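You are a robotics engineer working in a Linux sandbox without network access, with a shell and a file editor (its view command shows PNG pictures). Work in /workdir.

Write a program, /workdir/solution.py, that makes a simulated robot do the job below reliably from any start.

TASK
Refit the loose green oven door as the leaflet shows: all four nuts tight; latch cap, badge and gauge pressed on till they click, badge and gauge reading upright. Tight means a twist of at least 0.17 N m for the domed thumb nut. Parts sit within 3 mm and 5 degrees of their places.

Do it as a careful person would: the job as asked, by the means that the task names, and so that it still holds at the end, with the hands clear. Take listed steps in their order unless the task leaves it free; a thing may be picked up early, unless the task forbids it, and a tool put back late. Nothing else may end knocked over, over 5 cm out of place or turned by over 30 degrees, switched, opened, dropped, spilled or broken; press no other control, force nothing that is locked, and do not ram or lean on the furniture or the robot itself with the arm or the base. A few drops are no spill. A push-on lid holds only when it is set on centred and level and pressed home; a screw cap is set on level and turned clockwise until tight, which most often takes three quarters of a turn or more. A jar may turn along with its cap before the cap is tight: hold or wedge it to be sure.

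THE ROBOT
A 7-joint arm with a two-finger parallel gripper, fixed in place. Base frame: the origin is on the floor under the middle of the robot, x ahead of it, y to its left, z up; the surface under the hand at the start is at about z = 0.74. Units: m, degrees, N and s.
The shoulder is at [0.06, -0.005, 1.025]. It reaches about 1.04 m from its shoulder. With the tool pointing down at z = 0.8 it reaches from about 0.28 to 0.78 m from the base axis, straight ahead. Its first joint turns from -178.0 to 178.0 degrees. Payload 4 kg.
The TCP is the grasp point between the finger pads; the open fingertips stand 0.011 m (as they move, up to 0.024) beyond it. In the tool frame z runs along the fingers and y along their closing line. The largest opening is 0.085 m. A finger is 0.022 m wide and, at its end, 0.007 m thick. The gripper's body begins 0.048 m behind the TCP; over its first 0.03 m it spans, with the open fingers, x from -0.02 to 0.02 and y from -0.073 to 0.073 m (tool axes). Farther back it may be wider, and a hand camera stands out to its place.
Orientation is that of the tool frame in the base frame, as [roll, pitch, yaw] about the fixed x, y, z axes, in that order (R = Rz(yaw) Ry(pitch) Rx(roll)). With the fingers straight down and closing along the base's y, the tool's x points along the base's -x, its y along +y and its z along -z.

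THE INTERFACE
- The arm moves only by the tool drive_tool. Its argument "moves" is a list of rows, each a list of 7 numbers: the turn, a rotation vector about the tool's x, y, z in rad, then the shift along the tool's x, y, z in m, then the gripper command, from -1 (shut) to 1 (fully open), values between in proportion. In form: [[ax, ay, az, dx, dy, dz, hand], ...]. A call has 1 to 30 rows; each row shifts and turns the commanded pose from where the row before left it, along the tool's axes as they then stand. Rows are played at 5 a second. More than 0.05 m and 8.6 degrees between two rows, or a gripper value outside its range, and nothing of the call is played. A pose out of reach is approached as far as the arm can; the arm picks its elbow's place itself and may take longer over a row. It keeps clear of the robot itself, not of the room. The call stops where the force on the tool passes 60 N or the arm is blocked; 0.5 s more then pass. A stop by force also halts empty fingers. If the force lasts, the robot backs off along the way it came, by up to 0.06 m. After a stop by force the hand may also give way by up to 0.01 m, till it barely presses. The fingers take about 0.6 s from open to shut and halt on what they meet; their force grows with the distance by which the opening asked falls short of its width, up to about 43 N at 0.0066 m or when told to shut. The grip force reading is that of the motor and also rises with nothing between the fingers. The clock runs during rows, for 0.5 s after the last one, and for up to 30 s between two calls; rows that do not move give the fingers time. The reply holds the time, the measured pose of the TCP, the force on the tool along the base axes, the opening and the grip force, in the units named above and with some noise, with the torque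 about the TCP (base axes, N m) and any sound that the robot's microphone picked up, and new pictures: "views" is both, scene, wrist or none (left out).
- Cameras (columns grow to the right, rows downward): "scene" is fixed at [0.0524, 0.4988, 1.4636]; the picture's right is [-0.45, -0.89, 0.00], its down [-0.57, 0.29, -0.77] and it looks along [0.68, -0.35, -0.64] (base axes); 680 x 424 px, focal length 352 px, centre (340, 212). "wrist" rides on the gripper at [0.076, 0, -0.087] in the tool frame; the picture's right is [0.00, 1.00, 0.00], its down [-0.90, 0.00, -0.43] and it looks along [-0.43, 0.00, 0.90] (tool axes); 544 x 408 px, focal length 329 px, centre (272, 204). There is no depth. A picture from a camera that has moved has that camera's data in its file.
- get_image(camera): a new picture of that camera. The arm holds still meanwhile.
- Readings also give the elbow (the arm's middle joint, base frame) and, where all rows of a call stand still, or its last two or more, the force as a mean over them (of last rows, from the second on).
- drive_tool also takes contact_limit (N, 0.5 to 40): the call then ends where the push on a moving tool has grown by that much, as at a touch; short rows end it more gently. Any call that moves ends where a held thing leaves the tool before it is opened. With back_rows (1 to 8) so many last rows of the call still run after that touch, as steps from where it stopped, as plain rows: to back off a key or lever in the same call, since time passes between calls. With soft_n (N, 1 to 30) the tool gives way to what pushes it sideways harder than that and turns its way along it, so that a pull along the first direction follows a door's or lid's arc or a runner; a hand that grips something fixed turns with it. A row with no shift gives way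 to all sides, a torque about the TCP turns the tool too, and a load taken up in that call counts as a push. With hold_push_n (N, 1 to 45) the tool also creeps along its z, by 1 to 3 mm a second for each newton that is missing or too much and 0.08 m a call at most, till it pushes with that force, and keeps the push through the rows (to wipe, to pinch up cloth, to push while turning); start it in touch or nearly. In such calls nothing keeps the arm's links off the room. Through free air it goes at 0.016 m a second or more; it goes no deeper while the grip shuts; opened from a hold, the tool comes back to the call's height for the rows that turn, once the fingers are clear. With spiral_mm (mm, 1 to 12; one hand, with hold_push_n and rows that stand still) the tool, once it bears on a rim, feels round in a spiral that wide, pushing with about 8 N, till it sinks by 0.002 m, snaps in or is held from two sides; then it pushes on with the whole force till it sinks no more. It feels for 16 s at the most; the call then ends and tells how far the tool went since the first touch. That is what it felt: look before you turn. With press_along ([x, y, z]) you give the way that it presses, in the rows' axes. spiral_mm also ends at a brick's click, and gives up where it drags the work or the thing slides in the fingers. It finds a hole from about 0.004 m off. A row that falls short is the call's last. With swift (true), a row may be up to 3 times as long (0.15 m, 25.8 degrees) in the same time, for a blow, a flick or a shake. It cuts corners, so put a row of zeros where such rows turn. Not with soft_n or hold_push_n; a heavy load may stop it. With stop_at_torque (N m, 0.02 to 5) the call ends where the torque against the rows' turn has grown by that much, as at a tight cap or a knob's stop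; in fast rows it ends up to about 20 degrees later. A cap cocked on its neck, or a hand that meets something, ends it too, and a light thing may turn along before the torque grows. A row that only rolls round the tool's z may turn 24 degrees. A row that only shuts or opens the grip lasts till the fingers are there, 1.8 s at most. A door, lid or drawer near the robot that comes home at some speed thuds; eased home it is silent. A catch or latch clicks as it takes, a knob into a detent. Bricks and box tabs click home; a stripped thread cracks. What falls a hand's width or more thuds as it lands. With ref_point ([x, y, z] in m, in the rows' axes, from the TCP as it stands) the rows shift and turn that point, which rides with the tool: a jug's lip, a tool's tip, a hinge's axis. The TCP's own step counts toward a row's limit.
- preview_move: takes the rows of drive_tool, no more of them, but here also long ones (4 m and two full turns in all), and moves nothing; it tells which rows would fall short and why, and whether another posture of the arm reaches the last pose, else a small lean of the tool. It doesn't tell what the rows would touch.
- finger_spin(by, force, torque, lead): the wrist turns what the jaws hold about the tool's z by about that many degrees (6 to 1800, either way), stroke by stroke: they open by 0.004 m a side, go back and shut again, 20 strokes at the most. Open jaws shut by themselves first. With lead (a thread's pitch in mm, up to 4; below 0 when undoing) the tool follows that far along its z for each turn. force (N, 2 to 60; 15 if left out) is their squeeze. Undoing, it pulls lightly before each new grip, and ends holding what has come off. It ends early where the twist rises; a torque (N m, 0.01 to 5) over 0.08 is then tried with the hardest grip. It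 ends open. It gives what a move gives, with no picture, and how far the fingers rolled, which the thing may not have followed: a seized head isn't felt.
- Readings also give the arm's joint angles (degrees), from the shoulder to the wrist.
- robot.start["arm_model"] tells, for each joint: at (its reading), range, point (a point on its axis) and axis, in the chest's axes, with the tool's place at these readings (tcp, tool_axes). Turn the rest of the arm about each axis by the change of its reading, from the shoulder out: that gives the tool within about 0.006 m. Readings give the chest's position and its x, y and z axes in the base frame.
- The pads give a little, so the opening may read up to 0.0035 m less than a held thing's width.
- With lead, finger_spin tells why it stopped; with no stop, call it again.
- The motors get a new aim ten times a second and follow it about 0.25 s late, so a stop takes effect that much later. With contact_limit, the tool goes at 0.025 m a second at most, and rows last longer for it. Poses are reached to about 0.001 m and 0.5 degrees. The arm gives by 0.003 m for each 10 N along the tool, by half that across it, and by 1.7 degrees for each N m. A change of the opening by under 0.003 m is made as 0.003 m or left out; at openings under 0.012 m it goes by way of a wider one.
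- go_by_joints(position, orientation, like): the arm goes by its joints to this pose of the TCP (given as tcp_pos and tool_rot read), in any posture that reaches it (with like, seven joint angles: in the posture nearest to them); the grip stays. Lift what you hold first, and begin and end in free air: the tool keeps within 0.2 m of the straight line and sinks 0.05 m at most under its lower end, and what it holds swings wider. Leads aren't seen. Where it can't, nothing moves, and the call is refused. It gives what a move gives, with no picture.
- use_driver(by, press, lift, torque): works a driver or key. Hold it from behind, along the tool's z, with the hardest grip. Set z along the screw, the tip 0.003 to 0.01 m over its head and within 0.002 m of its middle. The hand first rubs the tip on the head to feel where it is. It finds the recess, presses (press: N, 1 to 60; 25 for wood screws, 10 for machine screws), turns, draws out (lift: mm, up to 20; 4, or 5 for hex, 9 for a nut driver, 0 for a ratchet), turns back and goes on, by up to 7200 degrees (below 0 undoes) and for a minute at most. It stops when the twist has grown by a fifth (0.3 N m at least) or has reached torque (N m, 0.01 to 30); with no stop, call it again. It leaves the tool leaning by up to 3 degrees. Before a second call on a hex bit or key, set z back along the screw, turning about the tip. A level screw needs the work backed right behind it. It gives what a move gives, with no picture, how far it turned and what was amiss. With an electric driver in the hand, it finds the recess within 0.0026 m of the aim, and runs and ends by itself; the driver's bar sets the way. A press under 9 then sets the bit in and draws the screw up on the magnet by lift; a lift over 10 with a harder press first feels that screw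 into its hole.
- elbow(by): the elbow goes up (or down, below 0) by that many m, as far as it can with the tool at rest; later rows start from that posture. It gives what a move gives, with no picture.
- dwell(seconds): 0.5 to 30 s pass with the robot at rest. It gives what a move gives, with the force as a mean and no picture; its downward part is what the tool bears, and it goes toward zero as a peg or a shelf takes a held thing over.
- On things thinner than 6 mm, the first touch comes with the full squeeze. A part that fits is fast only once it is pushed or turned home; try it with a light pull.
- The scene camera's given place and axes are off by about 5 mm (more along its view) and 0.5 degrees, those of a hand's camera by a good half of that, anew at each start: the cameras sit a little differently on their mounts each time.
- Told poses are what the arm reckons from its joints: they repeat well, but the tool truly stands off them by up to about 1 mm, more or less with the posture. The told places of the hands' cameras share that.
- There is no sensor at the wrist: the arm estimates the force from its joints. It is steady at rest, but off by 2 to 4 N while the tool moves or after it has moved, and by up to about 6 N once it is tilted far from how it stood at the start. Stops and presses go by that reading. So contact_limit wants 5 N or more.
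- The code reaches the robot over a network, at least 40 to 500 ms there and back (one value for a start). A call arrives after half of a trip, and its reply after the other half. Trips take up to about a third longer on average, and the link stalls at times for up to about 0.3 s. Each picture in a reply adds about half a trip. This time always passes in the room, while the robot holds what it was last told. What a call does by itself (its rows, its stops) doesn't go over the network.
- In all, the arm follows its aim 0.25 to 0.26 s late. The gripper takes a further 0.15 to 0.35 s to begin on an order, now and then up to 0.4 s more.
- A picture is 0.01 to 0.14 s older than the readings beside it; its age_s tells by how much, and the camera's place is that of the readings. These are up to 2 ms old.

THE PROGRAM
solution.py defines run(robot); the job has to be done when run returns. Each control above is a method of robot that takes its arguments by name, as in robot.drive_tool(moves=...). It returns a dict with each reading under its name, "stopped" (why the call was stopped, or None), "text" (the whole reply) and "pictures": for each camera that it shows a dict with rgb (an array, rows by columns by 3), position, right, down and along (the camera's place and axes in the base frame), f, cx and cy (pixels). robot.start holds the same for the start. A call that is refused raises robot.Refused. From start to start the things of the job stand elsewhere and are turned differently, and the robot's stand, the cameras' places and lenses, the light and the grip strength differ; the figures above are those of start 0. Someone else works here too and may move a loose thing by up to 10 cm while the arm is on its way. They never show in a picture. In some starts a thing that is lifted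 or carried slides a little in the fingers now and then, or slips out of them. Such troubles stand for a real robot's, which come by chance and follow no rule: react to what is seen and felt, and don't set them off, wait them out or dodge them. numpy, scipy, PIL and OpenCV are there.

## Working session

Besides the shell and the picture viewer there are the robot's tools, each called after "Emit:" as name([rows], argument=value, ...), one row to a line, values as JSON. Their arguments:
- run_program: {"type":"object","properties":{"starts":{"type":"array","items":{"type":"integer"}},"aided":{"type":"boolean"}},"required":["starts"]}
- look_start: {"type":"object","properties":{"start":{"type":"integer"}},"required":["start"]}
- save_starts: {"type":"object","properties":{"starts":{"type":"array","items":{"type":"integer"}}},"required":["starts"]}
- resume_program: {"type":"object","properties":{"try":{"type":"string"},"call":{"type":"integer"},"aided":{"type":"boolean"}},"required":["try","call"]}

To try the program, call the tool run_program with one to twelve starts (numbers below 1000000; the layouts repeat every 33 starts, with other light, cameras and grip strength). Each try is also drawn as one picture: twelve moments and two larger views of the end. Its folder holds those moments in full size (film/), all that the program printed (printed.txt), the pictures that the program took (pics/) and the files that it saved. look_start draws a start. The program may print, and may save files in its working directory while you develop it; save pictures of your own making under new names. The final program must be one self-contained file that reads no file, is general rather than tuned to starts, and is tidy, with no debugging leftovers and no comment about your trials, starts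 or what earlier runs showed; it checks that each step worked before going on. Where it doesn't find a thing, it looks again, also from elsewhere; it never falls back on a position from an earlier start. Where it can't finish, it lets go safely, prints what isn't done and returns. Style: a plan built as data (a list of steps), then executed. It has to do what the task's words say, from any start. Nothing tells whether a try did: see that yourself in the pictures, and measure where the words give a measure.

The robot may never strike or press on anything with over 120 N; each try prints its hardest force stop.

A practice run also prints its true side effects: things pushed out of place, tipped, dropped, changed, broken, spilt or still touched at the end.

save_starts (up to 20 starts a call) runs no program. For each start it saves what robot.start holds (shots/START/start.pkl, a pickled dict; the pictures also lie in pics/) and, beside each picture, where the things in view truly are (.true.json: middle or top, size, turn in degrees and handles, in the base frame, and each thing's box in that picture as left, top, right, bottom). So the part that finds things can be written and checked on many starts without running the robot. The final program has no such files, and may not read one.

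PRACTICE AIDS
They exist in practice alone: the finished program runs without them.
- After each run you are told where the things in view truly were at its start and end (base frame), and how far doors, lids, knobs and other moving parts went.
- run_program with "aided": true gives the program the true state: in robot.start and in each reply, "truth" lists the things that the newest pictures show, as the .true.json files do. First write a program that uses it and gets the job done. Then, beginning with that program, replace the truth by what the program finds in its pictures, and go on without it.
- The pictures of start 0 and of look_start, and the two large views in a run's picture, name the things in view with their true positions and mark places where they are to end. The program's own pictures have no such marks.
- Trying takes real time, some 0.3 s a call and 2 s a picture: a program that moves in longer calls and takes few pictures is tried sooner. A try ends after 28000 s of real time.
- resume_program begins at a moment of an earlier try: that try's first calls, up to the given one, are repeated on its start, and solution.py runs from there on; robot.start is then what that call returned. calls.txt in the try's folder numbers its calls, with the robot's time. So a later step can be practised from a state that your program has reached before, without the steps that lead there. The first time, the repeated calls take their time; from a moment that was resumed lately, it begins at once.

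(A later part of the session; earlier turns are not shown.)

Emit:
run_program(starts=[200,201,202,203,204,205,206,207,208,209,210,211], aided=true)

```text
start 200: the program ran to its end; ended at 568 s after 209 calls; force stops 0; side effects: none; picture: runs/016_start200/film.png
truly, at the start (base frame, m): hinge strap middle [0.551, -0.193, 0.751], turned -16.0 degrees; hinge strap middle [0.433, -0.258, 0.751], turned 80.0 degrees; handle pillar middle [0.688, 0.421, 0.753], turned -38.0 degrees; handle pillar middle [0.387, 0.349, 0.753], turned -175.0 degrees; handle bar middle [0.621, 0.319, 0.745], turned 8.0 degrees; latch bush middle [0.33, 0.328, 0.744], turned 80.0 degrees; latch bar middle [0.335, 0.434, 0.757], turned 11.0 degrees; domed thumb nut middle [0.31, 0.077, 0.749], turned 174.0 degrees; domed thumb nut middle [0.373, -0.173, 0.749], turned -126.0 degrees; domed thumb nut middle [0.52, -0.312, 0.749], turned -145.0 degrees; domed thumb nut middle [0.297, -0.126, 0.749], turned 17.0 degrees; latch cap middle [0.291, 0.253, 0.747], turned 19.0 degrees; name badge middle [0.523, 0.398, 0.745], turned 17.0 degrees; heat gauge middle [0.445, 0.469, 0.749], turned -102.0 degrees; loose oven door middle [0.475, 0.07, 0.78], turned -90.0 degrees; leaflet middle [0.74, 0.069, 0.873], turned -90.0 degrees
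truly, at the end (base frame, m): hinge strap middle [0.55, -0.084, 0.785], turned -90.0 degrees; hinge strap middle [0.433, -0.258, 0.751], turned 80.0 degrees; handle pillar middle [0.501, 0.241, 0.787], turned 2.0 degrees; handle bar middle [0.5, 0.192, 0.805], turned -90.0 degrees; latch bush middle [0.415, 0.166, 0.778], turned 60.0 degrees; latch bar middle [0.415, 0.219, 0.799], turned -90.0 degrees; domed thumb nut middle [0.31, 0.077, 0.749], turned 174.0 degrees; domed thumb nut middle [0.55, -0.065, 0.8], turned -58.0 degrees; domed thumb nut middle [0.52, -0.312, 0.749], turned -145.0 degrees; domed thumb nut middle [0.297, -0.126, 0.749], turned 17.0 degrees; latch cap middle [0.415, 0.165, 0.798], turned -2.0 degrees; name badge middle [0.523, 0.398, 0.745], turned 17.0 degrees; heat gauge middle [0.445, 0.469, 0.749], turned -102.0 degrees; loose oven door middle [0.475, 0.07, 0.78], turned -90.0 degrees; leaflet middle [0.74, 0.069, 0.873], turned -90.0 degrees

start 201: the program ran to its end; ended at 696 s after 248 calls; force stops 0; side effects: none; picture: runs/016_start201/film.png
truly, at the start (base frame, m): hinge strap middle [0.721, 0.207, 0.751], turned -127.0 degrees; hinge strap middle [0.668, 0.046, 0.751], turned 36.0 degrees; handle pillar middle [0.151, 0.423, 0.753], turned -155.0 degrees; handle pillar middle [0.375, 0.745, 0.753], turned 140.0 degrees; handle bar middle [0.261, 0.503, 0.745], turned 36.0 degrees; latch bush middle [0.043, 0.46, 0.744], turned 100.0 degrees; latch bar middle [0.243, 0.555, 0.757], turned 41.0 degrees; domed thumb nut middle [0.465, 0.039, 0.749], turned -45.0 degrees; domed thumb nut middle [0.592, 0.065, 0.749], turned 86.0 degrees; domed thumb nut middle [0.258, 0.224, 0.749], turned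 -164.0 degrees; domed thumb nut middle [0.601, 0.145, 0.749], turned -158.0 degrees; latch cap middle [0.12, 0.504, 0.747], turned -23.0 degrees; name badge middle [0.188, 0.626, 0.745], turned 87.0 degrees; heat gauge middle [0.119, 0.37, 0.749], turned 177.0 degrees; loose oven door middle [0.428, 0.315, 0.78], turned -45.0 degrees; leaflet middle [0.56, 0.552, 0.873], turned -43.0 degrees
truly, at the end (base frame, m): hinge strap middle [0.721, 0.207, 0.751], turned -127.0 degrees; hinge strap middle [0.59, 0.259, 0.785], turned -45.0 degrees; handle bar middle [0.36, 0.418, 0.805], turned -45.0 degrees; latch bush middle [0.319, 0.34, 0.778], turned 61.0 degrees; latch bar middle [0.281, 0.378, 0.799], turned -45.0 degrees; domed thumb nut middle [0.465, 0.039, 0.749], turned -45.0 degrees; domed thumb nut middle [0.592, 0.065, 0.749], turned 86.0 degrees; domed thumb nut middle [0.576, 0.272, 0.8], turned 159.0 degrees; domed thumb nut middle [0.606, -0.024, 0.752], turned -90.0 degrees; latch cap middle [0.318, 0.339, 0.798], turned 13.0 degrees; name badge middle [0.188, 0.626, 0.745], turned 87.0 degrees; heat gauge middle [0.119, 0.37, 0.749], turned 177.0 degrees; loose oven door middle [0.428, 0.315, 0.78], turned -45.0 degrees; leaflet middle [0.56, 0.552, 0.873], turned -43.0 degrees

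start 202: the program ran to its end; ended at 862 s after 296 calls; force stops 0; side effects: od door was pushed out of place; picture: runs/016_start202/film.png
truly, at the start (base frame, m): hinge strap middle [0.547, -0.277, 0.751], turned 14.0 degrees; hinge strap middle [0.689, -0.387, 0.751], turned -176.0 degrees; handle pillar middle [0.398, 0.054, 0.753], turned 56.0 degrees; handle pillar middle [0.478, 0.378, 0.753], turned -39.0 degrees; handle bar middle [0.536, 0.212, 0.745], turned -179.0 degrees; latch bush middle [0.528, 0.27, 0.744], turned -7.0 degrees; latch bar middle [0.7, 0.232, 0.757], turned 29.0 degrees; domed thumb nut middle [0.54, -0.386, 0.749], turned -107.0 degrees; domed thumb nut middle [0.398, -0.205, 0.749], turned -29.0 degrees; domed thumb nut middle [0.49, -0.402, 0.749], turned 173.0 degrees; domed thumb nut middle [0.39, -0.152, 0.749], turned 33.0 degrees; latch cap middle [0.652, 0.357, 0.747], turned -119.0 degrees; name badge middle [0.826, 0.364, 0.745], turned 118.0 degrees; heat gauge middle [0.471, 0.313, 0.749], turned -119.0 degrees; model hotplate lid middle [0.48, -0.46, 0.746], turned -88.0 degrees; model hotplate lid middle [0.55, -0.46, 0.746], turned -87.0 degrees
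truly, at the end (base frame, m): hinge strap middle [0.645, 0.106, 0.751], turned 176.0 degrees; hinge strap middle [0.644, -0.259, 0.785], turned -91.0 degrees; handle pillar middle [0.596, -0.033, 0.787], turned 36.0 degrees; handle pillar middle [0.598, 0.068, 0.787], turned 79.0 degrees; handle bar middle [0.596, 0.018, 0.805], turned -91.0 degrees; latch bush middle [0.512, -0.008, 0.778], turned -28.0 degrees; latch bar middle [0.513, 0.045, 0.799], turned -91.0 degrees; domed thumb nut middle [0.54, -0.386, 0.749], turned -107.0 degrees; domed thumb nut middle [0.687, 0.137, 0.752], turned 148.0 degrees; domed thumb nut middle [0.49, -0.402, 0.749], turned 173.0 degrees; domed thumb nut middle [0.643, -0.24, 0.8], turned 1.0 degrees; latch cap middle [0.662, 0.004, 0.785], turned -1.0 degrees; name badge middle [0.826, 0.364, 0.745], turned 118.0 degrees; heat gauge middle [0.471, 0.313, 0.749], turned -119.0 degrees; loose oven door middle [0.57, -0.104, 0.78], turned -91.0 degrees; leaflet middle [0.835, -0.05, 0.873], turned -88.0 degrees
nut on the upper strap: the arm falls short of a pose
latch cap: no latch cap is to be had
latch cap: no latch cap is to be had
latch cap: no latch cap is to be had
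FAILED 6 inv gave up on the latch cap

start 203: the program ran to its end; ended at 992 s after 360 calls; force stops 0; side effects: none; picture: runs/016_start203/film.png
truly, at the start (base frame, m): hinge strap middle [0.71, 0.226, 0.751], turned 53.0 degrees; hinge strap middle [0.531, 0.126, 0.751], turned 49.0 degrees; handle pillar middle [0.213, 0.721, 0.753], turned -151.0 degrees; handle pillar middle [0.16, 0.719, 0.753], turned -128.0 degrees; handle bar middle [0.235, 0.552, 0.745], turned 55.0 degrees; latch bush middle [0.143, 0.429, 0.744], turned -102.0 degrees; latch bar middle [0.236, 0.643, 0.757], turned 52.0 degrees; domed thumb nut middle [0.647, 0.131, 0.749], turned 28.0 degrees; domed thumb nut middle [0.837, 0.248, 0.749], turned -165.0 degrees; domed thumb nut middle [0.587, 0.069, 0.749], turned 43.0 degrees; domed thumb nut middle [0.326, 0.222, 0.749], turned 64.0 degrees; latch cap middle [0.122, 0.568, 0.747], turned 165.0 degrees; name badge middle [0.284, 0.784, 0.745], turned 138.0 degrees; heat gauge middle [0.065, 0.467, 0.749], turned 47.0 degrees
truly, at the end (base frame, m): hinge strap middle [0.559, 0.301, 0.785], turned 12.0 degrees; hinge strap middle [0.604, 0.363, 0.785], turned -38.0 degrees; handle bar middle [0.36, 0.489, 0.805], turned -45.0 degrees; latch bush middle [0.318, 0.41, 0.778], turned -17.0 degrees; latch bar middle [0.282, 0.448, 0.799], turned -45.0 degrees; domed thumb nut middle [0.647, 0.131, 0.749], turned 28.0 degrees; domed thumb nut middle [0.837, 0.248, 0.749], turned -165.0 degrees; domed thumb nut middle [0.587, 0.069, 0.749], turned 43.0 degrees; domed thumb nut middle [0.326, 0.222, 0.749], turned 64.0 degrees; latch cap middle [0.318, 0.41, 0.798], turned 58.0 degrees; name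 badge middle [0.284, 0.784, 0.745], turned 138.0 degrees; heat gauge middle [0.065, 0.467, 0.749], turned 47.0 degrees; loose oven door middle [0.428, 0.385, 0.78], turned -45.0 degrees; leaflet middle [0.564, 0.62, 0.873], turned -45.0 degrees
upper hinge strap: it does not go onto its pins
upper hinge strap: it does not go onto its pins
upper hinge strap: it does not go onto its pins
FAILED 0 door gave up on the upper hinge strap

start 204: the program ran to its end; ended at 650 s after 259 calls; force stops 0; side effects: none; picture: runs/016_start204/film.png
truly, at the start (base frame, m): hinge strap middle [0.571, 0.193, 0.751], turned -144.0 degrees; hinge strap middle [0.721, 0.211, 0.751], turned -126.0 degrees; handle pillar middle [0.067, 0.533, 0.753], turned -73.0 degrees; handle pillar middle [0.135, 0.433, 0.753], turned 153.0 degrees; handle bar middle [0.205, 0.509, 0.745], turned -128.0 degrees; latch bush middle [0.15, 0.684, 0.744], turned 26.0 degrees; latch bar middle [0.215, 0.632, 0.757], turned 46.0 degrees; domed thumb nut middle [0.553, -0.041, 0.749], turned 164.0 degrees; domed thumb nut middle [0.665, 0.248, 0.749], turned -108.0 degrees; domed thumb nut middle [0.529, 0.034, 0.749], turned 151.0 degrees; domed thumb nut middle [0.571, 0.089, 0.749], turned 21.0 degrees; latch cap middle [0.291, 0.207, 0.747], turned -167.0 degrees; name badge middle [0.298, 0.717, 0.745], turned -41.0 degrees; heat gauge middle [0.249, 0.816, 0.749], turned -100.0 degrees; loose oven door middle [0.393, 0.35, 0.78], turned -45.0 degrees; leaflet middle [0.601, 0.504, 0.873], turned -46.0 degrees
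truly, at the end (base frame, m): hinge strap middle [0.571, 0.193, 0.751], turned -144.0 degrees; hinge strap middle [0.554, 0.294, 0.785], turned -45.0 degrees; handle bar middle [0.324, 0.454, 0.805], turned -45.0 degrees; latch bush middle [0.283, 0.374, 0.778], turned 0.0 degrees; latch bar middle [0.245, 0.412, 0.799], turned -45.0 degrees; domed thumb nut middle [0.553, -0.041, 0.749], turned 164.0 degrees; domed thumb nut middle [0.541, 0.307, 0.8], turned 93.0 degrees; domed thumb nut middle [0.529, 0.034, 0.749], turned 151.0 degrees; domed thumb nut middle [0.571, 0.089, 0.749], turned 21.0 degrees; latch cap middle [0.283, 0.375, 0.798], turned -149.0 degrees; name badge middle [0.298, 0.717, 0.745], turned -41.0 degrees; heat gauge middle [0.249, 0.816, 0.749], turned -100.0 degrees; loose oven door middle [0.393, 0.35, 0.78], turned -45.0 degrees; leaflet middle [0.601, 0.504, 0.873], turned -46.0 degrees
inner pillar: the arm falls short of a pose

start 205: the program ran to its end; ended at 730 s after 289 calls; force stops 0; side effects: none; picture: runs/016_start205/film.png
truly, at the start (base frame, m): hinge strap middle [0.484, -0.267, 0.751], turned 3.0 degrees; hinge strap middle [0.448, -0.4, 0.751], turned 5.0 degrees; handle pillar middle [0.345, 0.266, 0.753], turned -15.0 degrees; handle pillar middle [0.285, 0.252, 0.753], turned 146.0 degrees; handle bar middle [0.398, 0.311, 0.745], turned -99.0 degrees; latch bush middle [0.276, 0.201, 0.744], turned 100.0 degrees; latch bar middle [0.498, 0.233, 0.757], turned 38.0 degrees; domed thumb nut middle [0.302, -0.272, 0.749], turned -153.0 degrees; domed thumb nut middle [0.343, -0.379, 0.749], turned -70.0 degrees; domed thumb nut middle [0.305, -0.323, 0.749], turned 150.0 degrees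; domed thumb nut middle [0.593, -0.382, 0.749], turned 73.0 degrees; latch cap middle [0.254, -0.047, 0.747], turned 161.0 degrees; name badge middle [0.698, 0.305, 0.745], turned -20.0 degrees; heat gauge middle [0.245, 0.114, 0.749], turned -159.0 degrees; leaflet middle [0.685, 0.003, 0.873], turned -91.0 degrees; loose oven door middle [0.425, -0.03, 0.78], turned -90.0 degrees
truly, at the end (base frame, m): hinge strap middle [0.501, -0.184, 0.785], turned -90.0 degrees; hinge strap middle [0.448, -0.4, 0.751], turned 5.0 degrees; handle pillar middle [0.451, 0.143, 0.787], turned -120.0 degrees; handle bar middle [0.45, 0.092, 0.805], turned -90.0 degrees; latch bush middle [0.366, 0.065, 0.778], turned 16.0 degrees; latch bar middle [0.365, 0.118, 0.799], turned -90.0 degrees; domed thumb nut middle [0.302, -0.272, 0.749], turned -153.0 degrees; domed thumb nut middle [0.5, -0.165, 0.8], turned 114.0 degrees; domed thumb nut middle [0.305, -0.323, 0.749], turned 150.0 degrees; domed thumb nut middle [0.593, -0.382, 0.749], turned 73.0 degrees; latch cap middle [0.365, 0.065, 0.798], turned 9.0 degrees; name badge middle [0.698, 0.305, 0.745], turned -20.0 degrees; heat gauge middle [0.245, 0.114, 0.749], turned -159.0 degrees; loose oven door middle [0.425, -0.03, 0.78], turned -90.0 degrees; leaflet middle [0.685, 0.003, 0.873], turned -91.0 degrees
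nut on the upper strap: it does not go onto its pins

start 206: the program ran to its end; ended at 791 s after 320 calls; force stops 0; side effects: none; picture: runs/016_start206/film.png
truly, at the start (base frame, m): hinge strap middle [0.33, -0.236, 0.751], turned -43.0 degrees; hinge strap middle [0.446, -0.245, 0.751], turned 89.0 degrees; handle pillar middle [0.297, 0.129, 0.753], turned 177.0 degrees; handle pillar middle [0.408, 0.363, 0.753], turned -59.0 degrees; handle bar middle [0.48, 0.312, 0.745], turned -10.0 degrees; latch bush middle [0.309, 0.235, 0.744], turned -160.0 degrees; latch bar middle [0.536, 0.359, 0.757], turned -1.0 degrees; domed thumb nut middle [0.731, -0.243, 0.749], turned 159.0 degrees; domed thumb nut middle [0.644, -0.281, 0.749], turned -27.0 degrees; domed thumb nut middle [0.6, -0.162, 0.749], turned 162.0 degrees; domed thumb nut middle [0.31, -0.001, 0.749], turned 146.0 degrees; latch cap middle [0.346, 0.455, 0.747], turned 2.0 degrees; name badge middle [0.646, 0.443, 0.745], turned 159.0 degrees; heat gauge middle [0.329, 0.375, 0.749], turned 106.0 degrees; model hotplate lid middle [0.45, -0.36, 0.746], turned -87.0 degrees; model wallpaper wall middle [0.616, -0.465, 0.843], turned -90.0 degrees
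truly, at the end (base frame, m): hinge strap middle [0.55, -0.084, 0.785], turned -90.0 degrees; hinge strap middle [0.446, -0.245, 0.751], turned 89.0 degrees; handle pillar middle [0.5, 0.241, 0.787], turned -7.0 degrees; handle bar middle [0.499, 0.192, 0.805], turned -90.0 degrees; latch bush middle [0.415, 0.165, 0.778], turned -135.0 degrees; latch bar middle [0.415, 0.218, 0.799], turned -90.0 degrees; domed thumb nut middle [0.731, -0.243, 0.749], turned 159.0 degrees; domed thumb nut middle [0.644, -0.281, 0.749], turned -27.0 degrees; domed thumb nut middle [0.55, -0.065, 0.8], turned -163.0 degrees; domed thumb nut middle [0.41, 0.442, 0.752], turned 14.0 degrees; latch cap middle [0.415, 0.165, 0.798], turned 11.0 degrees; name badge middle [0.646, 0.443, 0.745], turned 159.0 degrees; heat gauge middle [0.329, 0.375, 0.749], turned 106.0 degrees; loose oven door middle [0.475, 0.07, 0.78], turned -90.0 degrees; leaflet middle [0.743, 0.119, 0.873], turned -90.0 degrees
latch cap: it does not go onto its pins
latch cap: it does not go onto its pins

start 207: the program ran to its end; ended at 869 s after 314 calls; force stops 0; side effects: none; picture: runs/016_start207/film.png
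truly, at the start (base frame, m): hinge strap middle [0.679, 0.226, 0.751], turned 52.0 degrees; hinge strap middle [0.754, 0.15, 0.751], turned 115.0 degrees; handle pillar middle [0.235, 0.5, 0.753], turned -12.0 degrees; handle pillar middle [0.327, 0.823, 0.753], turned -94.0 degrees; handle bar middle [0.423, 0.625, 0.745], turned 45.0 degrees; latch bush middle [0.259, 0.7, 0.744], turned -30.0 degrees; latch bar middle [0.231, 0.591, 0.757], turned 21.0 degrees; domed thumb nut middle [0.603, 0.106, 0.749], turned 131.0 degrees; domed thumb nut middle [0.444, 0.123, 0.749], turned 161.0 degrees; domed thumb nut middle [0.713, 0.09, 0.749], turned 165.0 degrees; domed thumb nut middle [0.536, 0.067, 0.749], turned -6.0 degrees; latch cap middle [0.23, 0.319, 0.747], turned 16.0 degrees; name badge middle [0.107, 0.501, 0.745], turned 46.0 degrees; heat gauge middle [0.046, 0.541, 0.749], turned 96.0 degrees; loose oven door middle [0.463, 0.35, 0.78], turned -45.0 degrees; leaflet middle [0.655, 0.522, 0.873], turned -44.0 degrees
truly, at the end (base frame, m): hinge strap middle [0.625, 0.295, 0.785], turned -45.0 degrees; hinge strap middle [0.754, 0.15, 0.751], turned 115.0 degrees; handle bar middle [0.394, 0.454, 0.805], turned -45.0 degrees; latch bush middle [0.354, 0.375, 0.778], turned -59.0 degrees; latch bar middle [0.316, 0.413, 0.799], turned -45.0 degrees; domed thumb nut middle [0.603, 0.106, 0.749], turned 131.0 degrees; domed thumb nut middle [0.612, 0.308, 0.8], turned 89.0 degrees; domed thumb nut middle [0.713, 0.09, 0.749], turned 165.0 degrees; latch cap middle [0.354, 0.375, 0.798], turned 69.0 degrees; name badge middle [0.107, 0.501, 0.745], turned 46.0 degrees; heat gauge middle [0.046, 0.541, 0.749], turned 96.0 degrees; loose oven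 door middle [0.463, 0.35, 0.78], turned -45.0 degrees; leaflet middle [0.655, 0.522, 0.873], turned -44.0 degrees

start 208: the program ran to its end; ended at 844 s after 316 calls; force stops 0; side effects: none; picture: runs/016_start208/film.png
truly, at the start (base frame, m): hinge strap middle [0.472, -0.39, 0.751], turned 150.0 degrees; hinge strap middle [0.681, -0.399, 0.751], turned 65.0 degrees; handle pillar middle [0.375, 0.162, 0.753], turned -85.0 degrees; handle pillar middle [0.424, 0.206, 0.753], turned -140.0 degrees; handle bar middle [0.652, 0.284, 0.745], turned 79.0 degrees; latch bush middle [0.263, 0.141, 0.744], turned 1.0 degrees; latch bar middle [0.552, 0.258, 0.757], turned 25.0 degrees; domed thumb nut middle [0.256, -0.322, 0.749], turned -180.0 degrees; domed thumb nut middle [0.456, -0.304, 0.749], turned -95.0 degrees; domed thumb nut middle [0.23, -0.13, 0.749], turned 3.0 degrees; domed thumb nut middle [0.324, -0.411, 0.749], turned 7.0 degrees; latch cap middle [0.328, 0.264, 0.747], turned 155.0 degrees; name badge middle [0.55, 0.179, 0.745], turned 177.0 degrees; heat gauge middle [0.558, 0.335, 0.749], turned -87.0 degrees; loose oven door middle [0.425, -0.08, 0.78], turned -90.0 degrees; leaflet middle [0.695, -0.091, 0.873], turned -91.0 degrees
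truly, at the end (base frame, m): hinge strap middle [0.5, -0.234, 0.785], turned -90.0 degrees; hinge strap middle [0.681, -0.399, 0.751], turned 65.0 degrees; handle pillar middle [0.451, -0.008, 0.787], turned 139.0 degrees; handle bar middle [0.45, 0.042, 0.805], turned -90.0 degrees; latch bush middle [0.366, 0.015, 0.778], turned -101.0 degrees; latch bar middle [0.366, 0.068, 0.799], turned -90.0 degrees; domed thumb nut middle [0.256, -0.322, 0.749], turned -180.0 degrees; domed thumb nut middle [0.5, -0.215, 0.8], turned -35.0 degrees; domed thumb nut middle [0.23, -0.13, 0.749], turned 3.0 degrees; domed thumb nut middle [0.324, -0.411, 0.749], turned 7.0 degrees; latch cap middle [0.39, -0.006, 0.785], turned -79.0 degrees; name badge middle [0.55, 0.179, 0.745], turned 177.0 degrees; heat gauge middle [0.558, 0.335, 0.749], turned -87.0 degrees; loose oven door middle [0.425, -0.08, 0.78], turned -90.0 degrees; leaflet middle [0.695, -0.091, 0.873], turned -91.0 degrees
latch cap: it does not go onto its pins
latch cap: it does not go onto its pins
latch cap: it does not go onto its pins
FAILED 6 inv gave up on the latch cap

start 209: the program ran to its end; ended at 190 s after 86 calls; force stops 0; side effects: none; picture: runs/016_start209/film.png
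truly, at the start (base frame, m): hinge strap middle [0.636, 0.295, 0.751], turned 30.0 degrees; hinge strap middle [0.77, 0.271, 0.751], turned -140.0 degrees; handle pillar middle [0.298, 0.707, 0.753], turned -12.0 degrees; handle pillar middle [0.158, 0.543, 0.753], turned -36.0 degrees; handle bar middle [0.273, 0.62, 0.745], turned 44.0 degrees; latch bush middle [0.2, 0.674, 0.744], turned 30.0 degrees; latch bar middle [0.104, 0.611, 0.757], turned 26.0 degrees; domed thumb nut middle [0.25, 0.299, 0.749], turned 149.0 degrees; domed thumb nut middle [0.578, 0.158, 0.749], turned 143.0 degrees; domed thumb nut middle [0.53, 0.176, 0.749], turned -6.0 degrees; domed thumb nut middle [0.463, 0.133, 0.749], turned 21.0 degrees; latch cap middle [0.136, 0.441, 0.747], turned 160.0 degrees; name badge middle [0.259, 0.821, 0.745], turned 68.0 degrees; heat gauge middle [0.008, 0.612, 0.749], turned 38.0 degrees; loose oven door middle [0.393, 0.421, 0.78], turned -45.0 degrees
truly, at the end (base frame, m): hinge strap middle [0.554, 0.366, 0.785], turned -45.0 degrees; hinge strap middle [0.77, 0.271, 0.751], turned -140.0 degrees; handle pillar middle [0.298, 0.707, 0.753], turned -12.0 degrees; handle pillar middle [0.158, 0.543, 0.753], turned -36.0 degrees; handle bar middle [0.273, 0.62, 0.745], turned 44.0 degrees; latch bush middle [0.2, 0.674, 0.744], turned 30.0 degrees; latch bar middle [0.104, 0.611, 0.757], turned 26.0 degrees; domed thumb nut middle [0.073, 0.521, 0.752], turned 157.0 degrees; domed thumb nut middle [0.578, 0.158, 0.749], turned 143.0 degrees; domed thumb nut middle [0.53, 0.176, 0.749], turned -6.0 degrees; domed thumb nut middle [0.463, 0.133, 0.749], turned 21.0 degrees; latch cap middle [0.136, 0.441, 0.747], turned 160.0 degrees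; name badge middle [0.259, 0.821, 0.745], turned 68.0 degrees; heat gauge middle [0.008, 0.612, 0.749], turned 38.0 degrees; loose oven door middle [0.393, 0.421, 0.78], turned -45.0 degrees
nut on the upper strap: the arm falls short of a pose
nut on the upper strap: the arm falls short of a pose
nut on the upper strap: the arm falls short of a pose
FAILED 2 side gave up on the nut on the upper strap
latch bush: the arm falls short of a pose
latch bush: the arm falls short of a pose
latch bush: the arm falls short of a pose
FAILED 4 None gave up on the latch bush
outer pillar: the arm falls short of a pose
outer pillar: the arm falls short of a pose
outer pillar: the arm falls short of a pose
FAILED 7 side gave up on the outer pillar
inner pillar: the arm falls short of a pose
inner pillar: the arm falls short of a pose
inner pillar: the arm falls short of a pose
FAILED 8 None gave up on the inner pillar
Traceback (most recent call last):
  File "solution.py", line 1657, in run
    try: _run(_Spy(robot))
         ~~~~^^^^^^^^^^^^^
  File "solution.py", line 1720, in _run
    job.withdraw()
    ~~~~~~~~~~~~^^
  File "solution.py", line 1579, in withdraw
    self.free_hand()
    ~~~~~~~~~~~~~~^^
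  File "solution.py", line 1576, in free_hand
    self.let_go()
    ~~~~~~~~~~~^^
  File "solution.py", line 1370, in let_go
    arm.go(back, within_reach(raised(back, 0.02)), step=0.02, rest=1)
    ~~~~~~^^^^^^^^^^^^^^^^^^^^^^^^^^^^^^^^^^^^^^^^^^^^^^^^^^^^^^^^^^^
  File "solution.py", line 224, in go
    raise Trouble('the arm falls short of a pose')
<run_path>.Trouble: the arm falls short of a pose

start 210: the program ran to its end; ended at 641 s after 238 calls; force stops 0; side effects: none; picture: runs/016_start210/film.png
truly, at the start (base frame, m): hinge strap middle [0.51, -0.313, 0.751], turned 5.0 degrees; hinge strap middle [0.698, -0.382, 0.751], turned 18.0 degrees; handle pillar middle [0.755, 0.305, 0.753], turned 52.0 degrees; handle pillar middle [0.391, 0.198, 0.753], turned 33.0 degrees; handle bar middle [0.674, 0.194, 0.745], turned 12.0 degrees; latch bush middle [0.41, 0.146, 0.744], turned 56.0 degrees; latch bar middle [0.526, 0.273, 0.757], turned -41.0 degrees; domed thumb nut middle [0.378, -0.312, 0.749], turned -109.0 degrees; domed thumb nut middle [0.579, -0.415, 0.749], turned 114.0 degrees; domed thumb nut middle [0.309, -0.275, 0.749], turned -82.0 degrees; domed thumb nut middle [0.315, -0.379, 0.749], turned 115.0 degrees; latch cap middle [0.307, -0.065, 0.747], turned -37.0 degrees; name badge middle [0.38, 0.344, 0.745], turned -168.0 degrees; heat gauge middle [0.298, 0.112, 0.749], turned 165.0 degrees; loose oven door middle [0.475, -0.08, 0.78], turned -90.0 degrees; leaflet middle [0.749, -0.073, 0.873], turned -90.0 degrees
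truly, at the end (base frame, m): hinge strap middle [0.51, -0.313, 0.751], turned 5.0 degrees; hinge strap middle [0.551, -0.234, 0.785], turned -90.0 degrees; handle pillar middle [0.501, 0.092, 0.787], turned -171.0 degrees; handle pillar middle [0.5, -0.008, 0.787], turned 1.0 degrees; handle bar middle [0.5, 0.041, 0.805], turned -90.0 degrees; latch bush middle [0.415, 0.015, 0.778], turned -27.0 degrees; latch bar middle [0.415, 0.068, 0.799], turned -90.0 degrees; domed thumb nut middle [0.55, -0.215, 0.8], turned 71.0 degrees; domed thumb nut middle [0.579, -0.415, 0.749], turned 114.0 degrees; domed thumb nut middle [0.309, -0.275, 0.749], turned -82.0 degrees; domed thumb nut middle [0.315, -0.379, 0.749], turned 115.0 degrees; latch cap middle [0.415, 0.015, 0.798], turned -29.0 degrees; name badge middle [0.38, 0.344, 0.745], turned -168.0 degrees; heat gauge middle [0.298, 0.112, 0.749], turned 165.0 degrees; loose oven door middle [0.475, -0.08, 0.78], turned -90.0 degrees; leaflet middle [0.749, -0.073, 0.873], turned -90.0 degrees

start 211: the program ran to its end; ended at 857 s after 280 calls; force stops 0; side effects: none; picture: runs/016_start211/film.png
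truly, at the start (base frame, m): hinge strap middle [0.697, 0.274, 0.751], turned 37.0 degrees; hinge strap middle [0.79, 0.249, 0.751], turned 44.0 degrees; handle pillar middle [0.275, 0.73, 0.753], turned -158.0 degrees; handle pillar middle [0.136, 0.644, 0.753], turned 19.0 degrees; handle bar middle [0.279, 0.603, 0.745], turned 43.0 degrees; latch bush middle [0.173, 0.485, 0.744], turned 70.0 degrees; latch bar middle [0.201, 0.668, 0.757], turned -48.0 degrees; domed thumb nut middle [0.608, -0.004, 0.749], turned -175.0 degrees; domed thumb nut middle [0.511, 0.058, 0.749], turned -125.0 degrees; domed thumb nut middle [0.382, 0.181, 0.749], turned -4.0 degrees; domed thumb nut middle [0.639, 0.057, 0.749], turned 12.0 degrees; latch cap middle [0.169, 0.549, 0.747], turned -54.0 degrees; name badge middle [0.343, 0.767, 0.745], turned 169.0 degrees; heat gauge middle [0.05, 0.535, 0.749], turned -22.0 degrees; loose oven door middle [0.428, 0.385, 0.78], turned -45.0 degrees; model hotplate lid middle [0.665, 0.014, 0.746], turned -43.0 degrees
truly, at the end (base frame, m): hinge strap middle [0.587, 0.338, 0.794], turned -80.0 degrees; hinge strap middle [0.574, 0.293, 0.785], turned 11.0 degrees; handle pillar middle [0.166, 0.58, 0.75], turned -16.0 degrees; handle pillar middle [0.322, 0.524, 0.787], turned -8.0 degrees; handle bar middle [0.279, 0.603, 0.745], turned 43.0 degrees; latch bar middle [0.277, 0.447, 0.799], turned -45.0 degrees; domed thumb nut middle [0.608, -0.004, 0.749], turned -175.0 degrees; domed thumb nut middle [0.511, 0.058, 0.749], turned -125.0 degrees; domed thumb nut middle [0.382, 0.181, 0.749], turned -4.0 degrees; domed thumb nut middle [0.639, 0.057, 0.749], turned 12.0 degrees; latch cap middle [0.314, 0.409, 0.798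], turned -65.0 degrees; name badge middle [0.343, 0.767, 0.745], turned 169.0 degrees; heat gauge middle [0.05, 0.535, 0.749], turned -22.0 degrees; loose oven door middle [0.423, 0.382, 0.78], turned -46.0 degrees; model hotplate lid middle [0.665, 0.014, 0.746], turned -43.0 degrees; model hotplate lid middle [0.714, 0.063, 0.746], turned -42.0 degrees
upper hinge strap: the arm falls short of a pose
upper hinge strap: the arm falls short of a pose
upper hinge strap: the arm falls short of a pose
FAILED 0 door gave up on the upper hinge strap
inner pillar: no pillar is to be had
inner pillar: no pillar is to be had
inner pillar: no pillar is to be had
FAILED 8 side gave up on the inner pillar
```

```bash
cd /workdir/runs; for s in 209 211 202 203; do echo "######## $s"; grep -v "^  #\|  fit \|print " 016_start$s/log.txt | cut -c1-170 | head -48; done
```

```text
######## 209
==== SAB 0 door
   PUT STRAP -> STRAP grip tilt 0 end tilt 0 door
   SAB done door
== 0 upper hinge strap real 250
   FIND True [('STRAP', np.float64(0.98), np.True_, 'true tilt 0 z 34 off 1.4')]
   REC STRAP -> STRAP True true tilt 0 z 34 off 0.9
   REC STRAP -> STRAP True true tilt 0 z 34 off 0.7
==== SAB 2 side
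   SAB trouble the arm falls short of a pose
   SAB trouble the arm falls short of a pose
== 2 nut on the upper strap real 471
!! nut on the upper strap: the arm falls short of a pose
!! nut on the upper strap: the arm falls short of a pose
!! nut on the upper strap: the arm falls short of a pose
!! FAILED 2 side gave up on the nut on the upper strap
==== SAB 4 None
== 4 latch bush real 487
!! latch bush: the arm falls short of a pose
!! latch bush: the arm falls short of a pose
!! latch bush: the arm falls short of a pose
!! FAILED 4 None gave up on the latch bush
==== SAB 7 side
   SAB trouble the arm falls short of a pose
   SAB trouble the arm falls short of a pose
== 7 outer pillar real 518
!! outer pillar: the arm falls short of a pose
!! outer pillar: the arm falls short of a pose
!! outer pillar: the arm falls short of a pose
!! FAILED 7 side gave up on the outer pillar
==== SAB 8 None
== 8 inner pillar real 541
!! inner pillar: the arm falls short of a pose
!! inner pillar: the arm falls short of a pose
!! inner pillar: the arm falls short of a pose
!! FAILED 8 None gave up on the inner pillar
!! Traceback (most recent call last):
  File "solution.py", line 1657, in run
    try: _run(_Spy(robot))
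         ~~~~^^^^^^^^^^^^^
  File "solution.py", line 1720, in _run
    job.withdraw()
    ~~~~~~~~~~~~^^
  File "solution.py", line 1579, in withdraw
    self.free_hand()
    ~~~~~~~~~~~~~~^^
  File "solution.py", line 1576, in free_hand
    self.let_go()
    ~~~~~~~~~~~^^
######## 211
==== SAB 0 door
   PUT STRAP -> STRAP grip tilt 45 end tilt 45 door
   SAB done door
== 0 upper hinge strap real 235
   FIND True [('STRAP_ON_RIGHT', np.float64(0.84), np.False_, 'true tilt 0 z 34 off 94.3')]
   FIND True [('STRAP_ON_RIGHT', np.float64(0.82), np.True_, 'true tilt 0 z 34 off 112.1')]
   REC STRAP_ON_RIGHT -> STRAP_ON_RIGHT True true tilt 0 z 34 off 111.6
   REC STRAP_ON_RIGHT -> STRAP_ON_RIGHT False true tilt 0 z 34 off 113.2
   FIND True []
!! upper hinge strap: the arm falls short of a pose
   PUT STRAP -> STRAP grip tilt 0 end tilt 0 table
   REC STRAP -> STRAP True true tilt 0 z 0 off 1.8
   REC STRAP -> STRAP True true tilt 0 z 0 off 1.6
!! upper hinge strap: the arm falls short of a pose
   PUT STRAP -> STRAP grip tilt 0 end tilt 0 table
   REC STRAP -> STRAP True true tilt 0 z 0 off 2.1
   REC STRAP -> STRAP True true tilt 0 z 0 off 1.7
!! upper hinge strap: the arm falls short of a pose
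!! FAILED 0 door gave up on the upper hinge strap
==== SAB 4 side
   PUT BUSH -> BUSH_ON_SIDE grip tilt 35 end tilt 55 table
   SAB done side
== 4 latch bush real 1373
   FIND True [('BUSH', np.float64(1.15), np.False_, 'true tilt 0 z 0 off 3.1')]
   REC BUSH -> BUSH True true tilt 0 z 0 off 2.2
   REC BUSH -> BUSH True true tilt 0 z 0 off 1.6
==== SAB 5 door
   PUT LATCH -> LATCH grip tilt 0 end tilt 0 door
   SAB done door
== 5 latch bar real 1534
   FIND True [('LATCH', np.float64(1.1), np.True_, 'true tilt 0 z 34 off 2.1')]
   REC LATCH -> LATCH True true tilt 0 z 34 off 2.1
   REC LATCH -> LATCH True true tilt 0 z 34 off 2.0
==== SAB 6 door
   PUT CAP -> CAP grip tilt 0 end tilt 0 door
   SAB done door
== 6 latch cap real 1731
   FIND True [('CAP', np.float64(0.79), np.True_, 'true tilt 0 z 34 off 2.7')]
==== SAB 7 side
   PUT PILLAR -> PILLAR_ON_SIDE grip tilt 35 end tilt 55 table
   SAB done side
== 7 outer pillar real 1931
   FIND True [('PILLAR_ON_SIDE', np.float64(0.92), np.False_, 'true tilt 90 z -3 off 8.7')]
   REC PILLAR_ON_SIDE -> PILLAR_ON_SIDE False true tilt 90 z -3 off 9.7
   FIND True [('PILLAR_ON_SIDE', np.float64(1.08), np.False_, 'true tilt 90 z -3 off 5.6')]
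   REC PILLAR_ON_SIDE -> PILLAR_ON_SIDE True true tilt 90 z -3 off 9.8
   REC PILLAR_ON_SIDE -> PILLAR_ON_SIDE True true tilt 90 z -3 off 6.8
   REC PILLAR_ON_SIDE -> PILLAR False true tilt 90 z -3 off 10.7
######## 202
==== SAB 0 door
   PUT STRAP -> STRAP grip tilt 0 end tilt 0 door
   SAB done door
== 0 upper hinge strap real 226
   FIND True []
   PUT STRAP -> STRAP grip tilt 35 end tilt 35 door
==== SAB 2 inv
   PUT NUT -> NUT_ON_SIDE grip tilt 35 end tilt 55 door
   REC NUT_ON_SIDE -> NUT_ON_SIDE False true tilt 92 z 41 off 3.0
   SAB no grip
== 2 nut on the upper strap real 594
   REC NUT_ON_SIDE -> NUT_ON_SIDE True true tilt 90 z 41 off 1.7
   REC NUT_ON_SIDE -> NUT_ON_SIDE False true tilt 90 z 41 off 17.6
   FIND True [('NUT', np.float64(1.01), np.True_, 'true tilt 90 z 41 off 1.0')]
   FIND True [('NUT', np.float64(1.0), np.True_, 'true tilt 90 z 41 off 1.9')]
!! nut on the upper strap: the arm falls short of a pose
   FIND True []
==== SAB 4 door
   PUT BUSH -> BUSH grip tilt 0 end tilt 0 door
   SAB done door
== 4 latch bush real 1257
   FIND True [('BUSH', np.float64(1.55), np.True_, 'true tilt 0 z 34 off 0.7')]
   REC BUSH -> BUSH True true tilt 0 z 34 off 0.8
   REC BUSH -> BUSH True true tilt 0 z 34 off 0.5
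==== SAB 5 door
   PUT LATCH -> LATCH grip tilt 0 end tilt 0 door
   SAB done door
== 5 latch bar real 1408
   FIND True [('LATCH', np.float64(1.49), np.True_, 'true tilt 0 z 34 off 0.2')]
   REC LATCH -> LATCH True true tilt 0 z 34 off 0.7
   REC LATCH -> LATCH True true tilt 0 z 34 off 0.5
==== SAB 6 inv
   PUT CAP -> CAP_ON_SIDE grip tilt 35 end tilt 55 door
   REC CAP_ON_SIDE -> CAP_ON_SIDE False true tilt 89 z 29 off 2.8
   SAB no grip
== 6 latch cap real 1607
   REC CAP_ON_SIDE -> CAP_ON_SIDE False true tilt 89 z 29 off 0.8
   FIND True []
   FIND False [('STRAP', np.float64(1.07), np.False_, 'true tilt 0 z 0 off 1.5'), ('NUT', np.float64(0.97), np.False_, 'true tilt 0 z 0 off 2.4'), ('NUT', np.float64(0.93
   FIND False [('STRAP', np.float64(1.04), np.False_, 'true tilt 0 z 0 off 1.3'), ('CAP', np.float64(0.95), np.True_, 'true tilt 89 z 29 off 2.0'), ('NUT', np.float64(0.9
   FIND True []
!! latch cap: no latch cap is to be had
!! latch cap: no latch cap is to be had
!! latch cap: no latch cap is to be had
!! FAILED 6 inv gave up on the latch cap
==== SAB 7 side
   PUT PILLAR -> PILLAR_ON_SIDE grip tilt 35 end tilt 55 door
   SAB done side
######## 203
==== SAB 0 door
   PUT STRAP -> STRAP grip tilt 0 end tilt 0 door
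   SAB done door
== 0 upper hinge strap real 229
   FIND True [('STRAP', np.float64(0.97), np.False_, 'true tilt 0 z 34 off 259.6')]
   FIND True [('STRAP_ON_LEFT', np.float64(1.05), np.False_, 'true tilt 0 z 34 off 360.4')]
   FIND True [('STRAP_ON_RIGHT', np.float64(1.0), np.False_, 'true tilt 0 z 34 off 324.3')]
   FIND True []
!! upper hinge strap: it does not go onto its pins
   PUT STRAP -> STRAP grip tilt 0 end tilt 0 table
   REC STRAP -> STRAP True true tilt 0 z 0 off 0.6
   REC STRAP -> STRAP True true tilt 0 z 0 off 0.4
!! upper hinge strap: it does not go onto its pins
   PUT STRAP -> STRAP grip tilt 0 end tilt 0 table
   REC STRAP -> STRAP True true tilt 0 z 0 off 0.2
   REC STRAP -> STRAP True true tilt 0 z 0 off 0.4
!! upper hinge strap: it does not go onto its pins
!! FAILED 0 door gave up on the upper hinge strap
==== SAB 4 side
   PUT BUSH -> BUSH_ON_SIDE grip tilt 35 end tilt 55 table
   SAB done side
== 4 latch bush real 1678
   FIND True [('BUSH', np.float64(1.42), np.False_, None)]
   REC BUSH -> BUSH True None
   REC BUSH -> BUSH True None
==== SAB 5 None
== 5 latch bar real 1770
==== SAB 6 inv
   PUT CAP -> CAP_ON_SIDE grip tilt 35 end tilt 55 table
   REC CAP_ON_SIDE -> CAP_ON_SIDE False true tilt 90 z -2 off 21.9
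   SAB no grip
== 6 latch cap real 1899
   REC CAP_ON_SIDE -> CAP_ON_SIDE False true tilt 90 z -2 off 23.2
   FIND True [('CAP', np.float64(1.11), np.False_, 'true tilt 90 z -2 off 1.0')]
   REC CAP -> CAP False true tilt 90 z -2 off 1.2
   FIND True [('CAP', np.float64(1.18), np.False_, 'true tilt 90 z -2 off 3.8')]
   FIND True [('CAP_ON_SIDE', np.float64(1.38), np.False_, 'true tilt 90 z -2 off 0.2')]
   REC CAP_ON_SIDE -> CAP_ON_SIDE True true tilt 90 z -2 off 0.1
   REC CAP_ON_SIDE -> CAP_ON_SIDE True true tilt 90 z -2 off 0.4
   PUT CAP_ON_SIDE -> CAP grip tilt 15 end tilt 65 table
   REC CAP -> CAP True true tilt 0 z 0 off 0.5
   REC CAP -> CAP True true tilt 0 z 0 off 0.6
==== SAB 7 side
   PUT PILLAR -> PILLAR_ON_SIDE grip tilt 35 end tilt 55 table
   SAB done side
== 7 outer pillar real 2289
   FIND True [('PILLAR_ON_SIDE', np.float64(1.03), np.False_, 'true tilt 90 z -4 off 3.3')]
   REC PILLAR_ON_SIDE -> PILLAR_ON_SIDE True true tilt 90 z -4 off 0.8
```

```bash
cd /workdir/runs; sed -i 's/np.float64(\([0-9.-]*\))/\1/g; s/np.True_/T/g; s/np.False_/F/g' 016_*/log.txt; cat ../dev/show.sh; grep -n "out of reach" 016_*/log.txt | cut -c1-330 | awk -F: '{k=$1; c[k]++; if(c[k]<=4) print}' | sed 's/out of reach, approached as far as the arm can//; s/(1 is at the shoulder)//' | cut -c10-260
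```

```text
#!/bin/bash
# show.sh RUN from to
sed -e "s/{.contact_limit.: \([0-9]*\)}/CL\1/; s/stopped in row \([0-9]*\): the force on the tool changed.*/TOUCH/; s/{'views': 'wrist'}/V/; s/; the commanded pose is now the measured one//; s/(the readings are from after the stop)//; s/'hold_push_n'/P/; s/{'by': 1800.*1.0}//; s/\[//g; s/\]//g; s/'//g; s/, / /g" /workdir/runs/$1/log.txt | awk -v a=$2 -v b=$3 '/^  #/{n=substr($1,2)+0} n>=a&&n<=b' | awk '/fit recognise/{if(!r)printf "     rec"; r=1; printf " %s",$3; next} {if(r)print ""; r=0; print}' | cut -c1-${4:-170}
200/log.txt:5:  #5 17s ['travel'] elbow{'by': 0.2} uvz [505.8, 383.9, 1002.5] F [3, 0, 1] w 85.1 J [22, 33, -22, 75, 0, 60, 41]  {'': 'row 1'}
200/log.txt:7:  #7 21s ['travel'] elbow{'by': 0.2} uvz [367.5, 331.9, 991.3] F [2, 0, 0] w 85.1 J [20, 20, -20, 97, -12, 59, 77]  {'': 'row 1'}
200/log.txt:12:  #12 35s ['travel'] elbow{'by': 0.2} uvz [378.6, -28.0, 893.8] F [0, 1, -1] w 85.1 J [36, 21, 37, 120, 2, 49, -112]  {'': 'row 1'}
200/log.txt:14:  #14 38s ['travel'] elbow{'by': 0.2} uvz [366.3, -205.1, 991.8] F [-1, 2, 0] w 85.1 J [17, 13, 45, 108, 10, 61, -88]  {'': 'row 1'}
201/log.txt:6:  #6 18s ['travel'] elbow{'by': 0.2} uvz [168.8, 417.3, 992.0] F [2, 0, 0] w 85.2 J [41, 22, -31, 95, -7, 64, 89]  {'': 'row 1'}
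201/log.txt:11:  #11 33s ['travel'] elbow{'by': 0.2} uvz [432.6, 169.6, 893.3] F [3, 1, 2] w 85.2 J [52, 27, 24, 107, 6, 50, -99]  {'': 'row 1'}
201/log.txt:133:  #55 163s ['travel'] elbow{'by': 0.2} uvz [352.2, -114.0, 231.5] F [1, 1, -1] w 85.2 J [13, 30, 12, 82, 7, 62, -66]  {'': 'row 1'}
201/log.txt:258:  #98 297s ['travel'] elbow{'by': 0.2} uvz [113.2, 13.3, 231.6] F [2, 1, 1] w 85.2 J [6, 30, -22, 85, -2, 61, 63]  {'': 'row 1'}
202/log.txt:6:  #6 18s ['travel'] elbow{'by': 0.2} uvz [454.3, 244.4, 991.6] F [-1, -1, -2] w 85.3 J [-1, 26, -30, 90, -5, 65, 85]  {'': 'row 1'}
202/log.txt:11:  #11 32s ['travel'] elbow{'by': 0.2} uvz [467.2, -116.9, 893.6] F [1, 1, -1] w 85.3 J [12, 29, 25, 103, 4, 52, -102]  {'': 'row 1'}
202/log.txt:30:  #24 80s ['travel'] elbow{'by': 0.2} uvz [-151.3, 86.0, 97.8] F [-1, -2, 0] w 35.6 J [4, 53, -15, 63, 13, 65, 95]  {'': 'row 1'}
202/log.txt:47:  #37 124s ['travel'] elbow{'by': 0.2} uvz [18.7, -20.8, 97.4] F [-1, -1, 0] w 35.1 J [18, 44, 4, 95, 39, 55, -127]  {'': 'row 1'}
203/log.txt:5:  #5 13s ['travel'] elbow{'by': 0.2} uvz [224.5, 625.6, 1001.5] F [-2, 0, -1] w 85.1 J [58, 44, -24, 56, 2, 72, 52]  {'': 'row 1'}
203/log.txt:7:  #7 16s ['travel'] elbow{'by': 0.2} uvz [165.5, 489.8, 992.0] F [-2, 0, -1] w 85.1 J [50, 31, -28, 82, -4, 68, 84]  {'': 'row 1'}
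203/log.txt:12:  #12 29s ['travel'] elbow{'by': 0.2} uvz [436.4, 249.5, 893.5] F [0, -1, 0] w 85.1 J [56, 32, 20, 97, 5, 56, -106]  {'': 'row 1'}
203/log.txt:240:  #134 440s ['travel'] elbow{'by': 0.2} uvz [-396.1, -92.5, 231.0] F [-3, 1, -1] w 84.8 J [84, 40, -20, 66, 27, 73, -78]  {'': 'row 1'}
204/log.txt:5:  #5 16s ['travel'] elbow{'by': 0.2} uvz [190.8, 607.2, 1001.2] F [0, -1, 0] w 85.3 J [58, 40, -25, 64, 3, 67, 48]  {'': 'row 1'}
204/log.txt:7:  #7 19s ['travel'] elbow{'by': 0.2} uvz [128.7, 472.5, 992.2] F [1, 0, 1] w 85.3 J [50, 27, -31, 88, -5, 64, 80]  {'': 'row 1'}
204/log.txt:12:  #12 33s ['travel'] elbow{'by': 0.2} uvz [392.9, 225.8, 893.0] F [0, 1, -1] w 85.3 J [60, 27, 22, 106, 6, 53, -109]  {'': 'row 1'}
204/log.txt:30:  #25 82s ['travel'] elbow{'by': 0.2} uvz [-7.5, -30.7, 99.6] F [0, 2, -2] w 36.3 J [74, 37, 10, 108, 37, 43, -121]  {'': 'row 1'}
205/log.txt:5:  #5 17s ['travel'] elbow{'by': 0.2} uvz [442.3, 288.8, 1002.4] F [2, 0, 1] w 85.1 J [18, 19, -14, 96, -12, 55, 58]  {'': 'row 1'}
205/log.txt:11:  #11 31s ['travel'] elbow{'by': 0.2} uvz [325.4, -127.2, 893.6] F [3, -1, -1] w 85.1 J [16, 14, 31, 128, 12, 41, -103]  {'': 'row 1'}
205/log.txt:13:  #13 34s ['travel'] elbow{'by': 0.2} uvz [317.0, -302.8, 991.8] F [3, -1, 0] w 85.1 J [-5, 12, 38, 109, 11, 55, -72]  {'': 'row 1'}
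205/log.txt:63:  #36 101s ['travel'] elbow{'by': 0.2} uvz [-411.8, 152.9, 53.2] F [2, -1, 2] w 37.1 J [67, 76, 25, 46, 28, 79, -117]  {'': 'row 1'}
206/log.txt:5:  #5 16s ['travel'] elbow{'by': 0.2} uvz [505.7, 399.4, 1001.8] F [1, -1, 0] w 85.1 J [21, 35, -25, 73, 3, 61, 38]  {'': 'row 1'}
206/log.txt:7:  #7 19s ['travel'] elbow{'by': 0.2} uvz [366.5, 348.5, 992.3] F [0, 0, 0] w 85.1 J [17, 22, -29, 95, -7, 58, 71]  {'': 'row 1'}
206/log.txt:12:  #12 31s ['travel'] elbow{'by': 0.2} uvz [379.1, -12.6, 893.7] F [0, 0, 0] w 85.1 J [40, 22, 39, 119, 1, 49, -113]  {'': 'row 1'}
206/log.txt:14:  #14 34s ['travel'] elbow{'by': 0.2} uvz [365.9, -188.5, 992.0] F [0, 0, 0] w 85.1 J [22, 13, 47, 109, 10, 61, -91]  {'': 'row 1'}
207/log.txt:5:  #5 15s ['travel'] elbow{'by': 0.2} uvz [255.4, 591.6, 1001.7] F [-2, 0, 0] w 85.2 J [53, 41, -24, 62, 1, 70, 55]  {'': 'row 1'}
207/log.txt:7:  #7 18s ['travel'] elbow{'by': 0.2} uvz [192.7, 456.3, 992.0] F [-2, -3, 0] w 85.2 J [46, 28, -25, 86, -8, 68, 90]  {'': 'row 1'}
207/log.txt:12:  #12 31s ['travel'] elbow{'by': 0.2} uvz [457.0, 209.3, 893.2] F [-2, 0, 1] w 85.2 J [56, 32, 28, 99, 1, 54, -98]  {'': 'row 1'}
207/log.txt:14:  #14 35s ['travel'] elbow{'by': 0.2} uvz [572.1, 76.1, 991.4] F [-2, 2, 1] w 85.2 J [29, 29, 16, 81, 10, 68, -83]  {'': 'row 1'}
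208/log.txt:6:  #6 19s ['travel'] elbow{'by': 0.2} uvz [311.1, 180.8, 991.8] F [0, 0, 0] w 85.2 J [-15, 6, -35, 116, -17, 61, 98]  {'': 'row 1'}
208/log.txt:11:  #11 31s ['travel'] elbow{'by': 0.2} uvz [323.0, -180.8, 892.7] F [0, 0, 2] w 85.2 J [11, 16, 39, 126, 7, 39, -89]  {'': 'row 1'}
208/log.txt:13:  #13 35s ['travel'] elbow{'by': 0.2} uvz [310.7, -356.5, 993.3] F [0, 0, -1] w 85.2 J [-31, 15, 16, 103, 14, 56, -71]  {'': 'row 1'}
208/log.txt:36:  #26 82s ['travel'] elbow{'by': 0.2} uvz [149.7, 75.0, 100.2] F [0, 0, -1] w 35.5 J [-40, 40, -19, 92, 16, 50, 105]  {'': 'row 1'}
209/log.txt:6:  #6 18s ['travel'] elbow{'by': 0.2} uvz [128.8, 520.5, 992.2] F [1, -1, -1] w 85.1 J [68, 30, -7, 79, -15, 69, 87]  {'': 'row 1'}
209/log.txt:10:  #10 28s ['travel'] elbow{'by': 0.2} uvz [452.4, 370.5, 894.0] F [1, 0, 1] w 85.1 J [64, 33, 25, 96, -8, 40, -24]  {'': 'row 1'}
209/log.txt:12:  #12 34s ['travel'] elbow{'by': 0.2} uvz [392.7, 273.8, 893.3] F [2, -2, 1] w 85.1 J [68, 32, 28, 99, -1, 57, -107]  {'': 'row 1'}
209/log.txt:14:  #14 37s ['travel'] elbow{'by': 0.2} uvz [507.9, 140.6, 991.6] F [1, -1, 1] w 85.1 J [41, 25, 17, 88, 12, 68, -94]  {'': 'row 1'}
210/log.txt:5:  #5 17s ['travel'] elbow{'by': 0.2} uvz [498.0, 231.6, 1001.4] F [0, -1, -1] w 85.3 J [1, 24, -25, 90, -6, 58, 60]  {'': 'row 1'}
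210/log.txt:7:  #7 20s ['travel'] elbow{'by': 0.2} uvz [358.2, 181.5, 991.4] F [0, -1, 0] w 85.3 J [-14, 12, -35, 109, -13, 61, 96]  {'': 'row 1'}
210/log.txt:12:  #12 34s ['travel'] elbow{'by': 0.2} uvz [370.9, -181.0, 893.1] F [0, 1, 0] w 85.3 J [13, 22, 40, 119, 1, 43, -86]  {'': 'row 1'}
210/log.txt:14:  #14 38s ['travel'] elbow{'by': 0.2} uvz [358.6, -356.1, 992.0] F [-1, 0, 0] w 85.3 J [-20, 20, 26, 97, 9, 58, -70]  {'': 'row 1'}
211/log.txt:6:  #6 20s ['travel'] elbow{'by': 0.2} uvz [168.4, 496.6, 991.7] F [0, 0, -2] w 85.3 J [56, 30, -18, 81, -10, 68, 87]  {'': 'row 1'}
211/log.txt:10:  #10 30s ['travel'] elbow{'by': 0.2} uvz [492.9, 347.3, 893.5] F [-1, 0, -1] w 85.3 J [58, 34, 24, 94, -11, 41, -16]  {'': 'row 1'}
211/log.txt:12:  #12 36s ['travel'] elbow{'by': 0.2} uvz [432.0, 249.3, 893.7] F [0, 0, -2] w 85.3 J [51, 31, 11, 97, 10, 57, -112]  {'': 'row 1'}
211/log.txt:32:  #26 86s ['travel'] elbow{'by': 0.2} uvz [125.7, -0.1, 97.5] F [0, 0, -1] w 35.7 J [64, 40, 21, 122, -56, -23, 11]  {'': 'row 1'}
```

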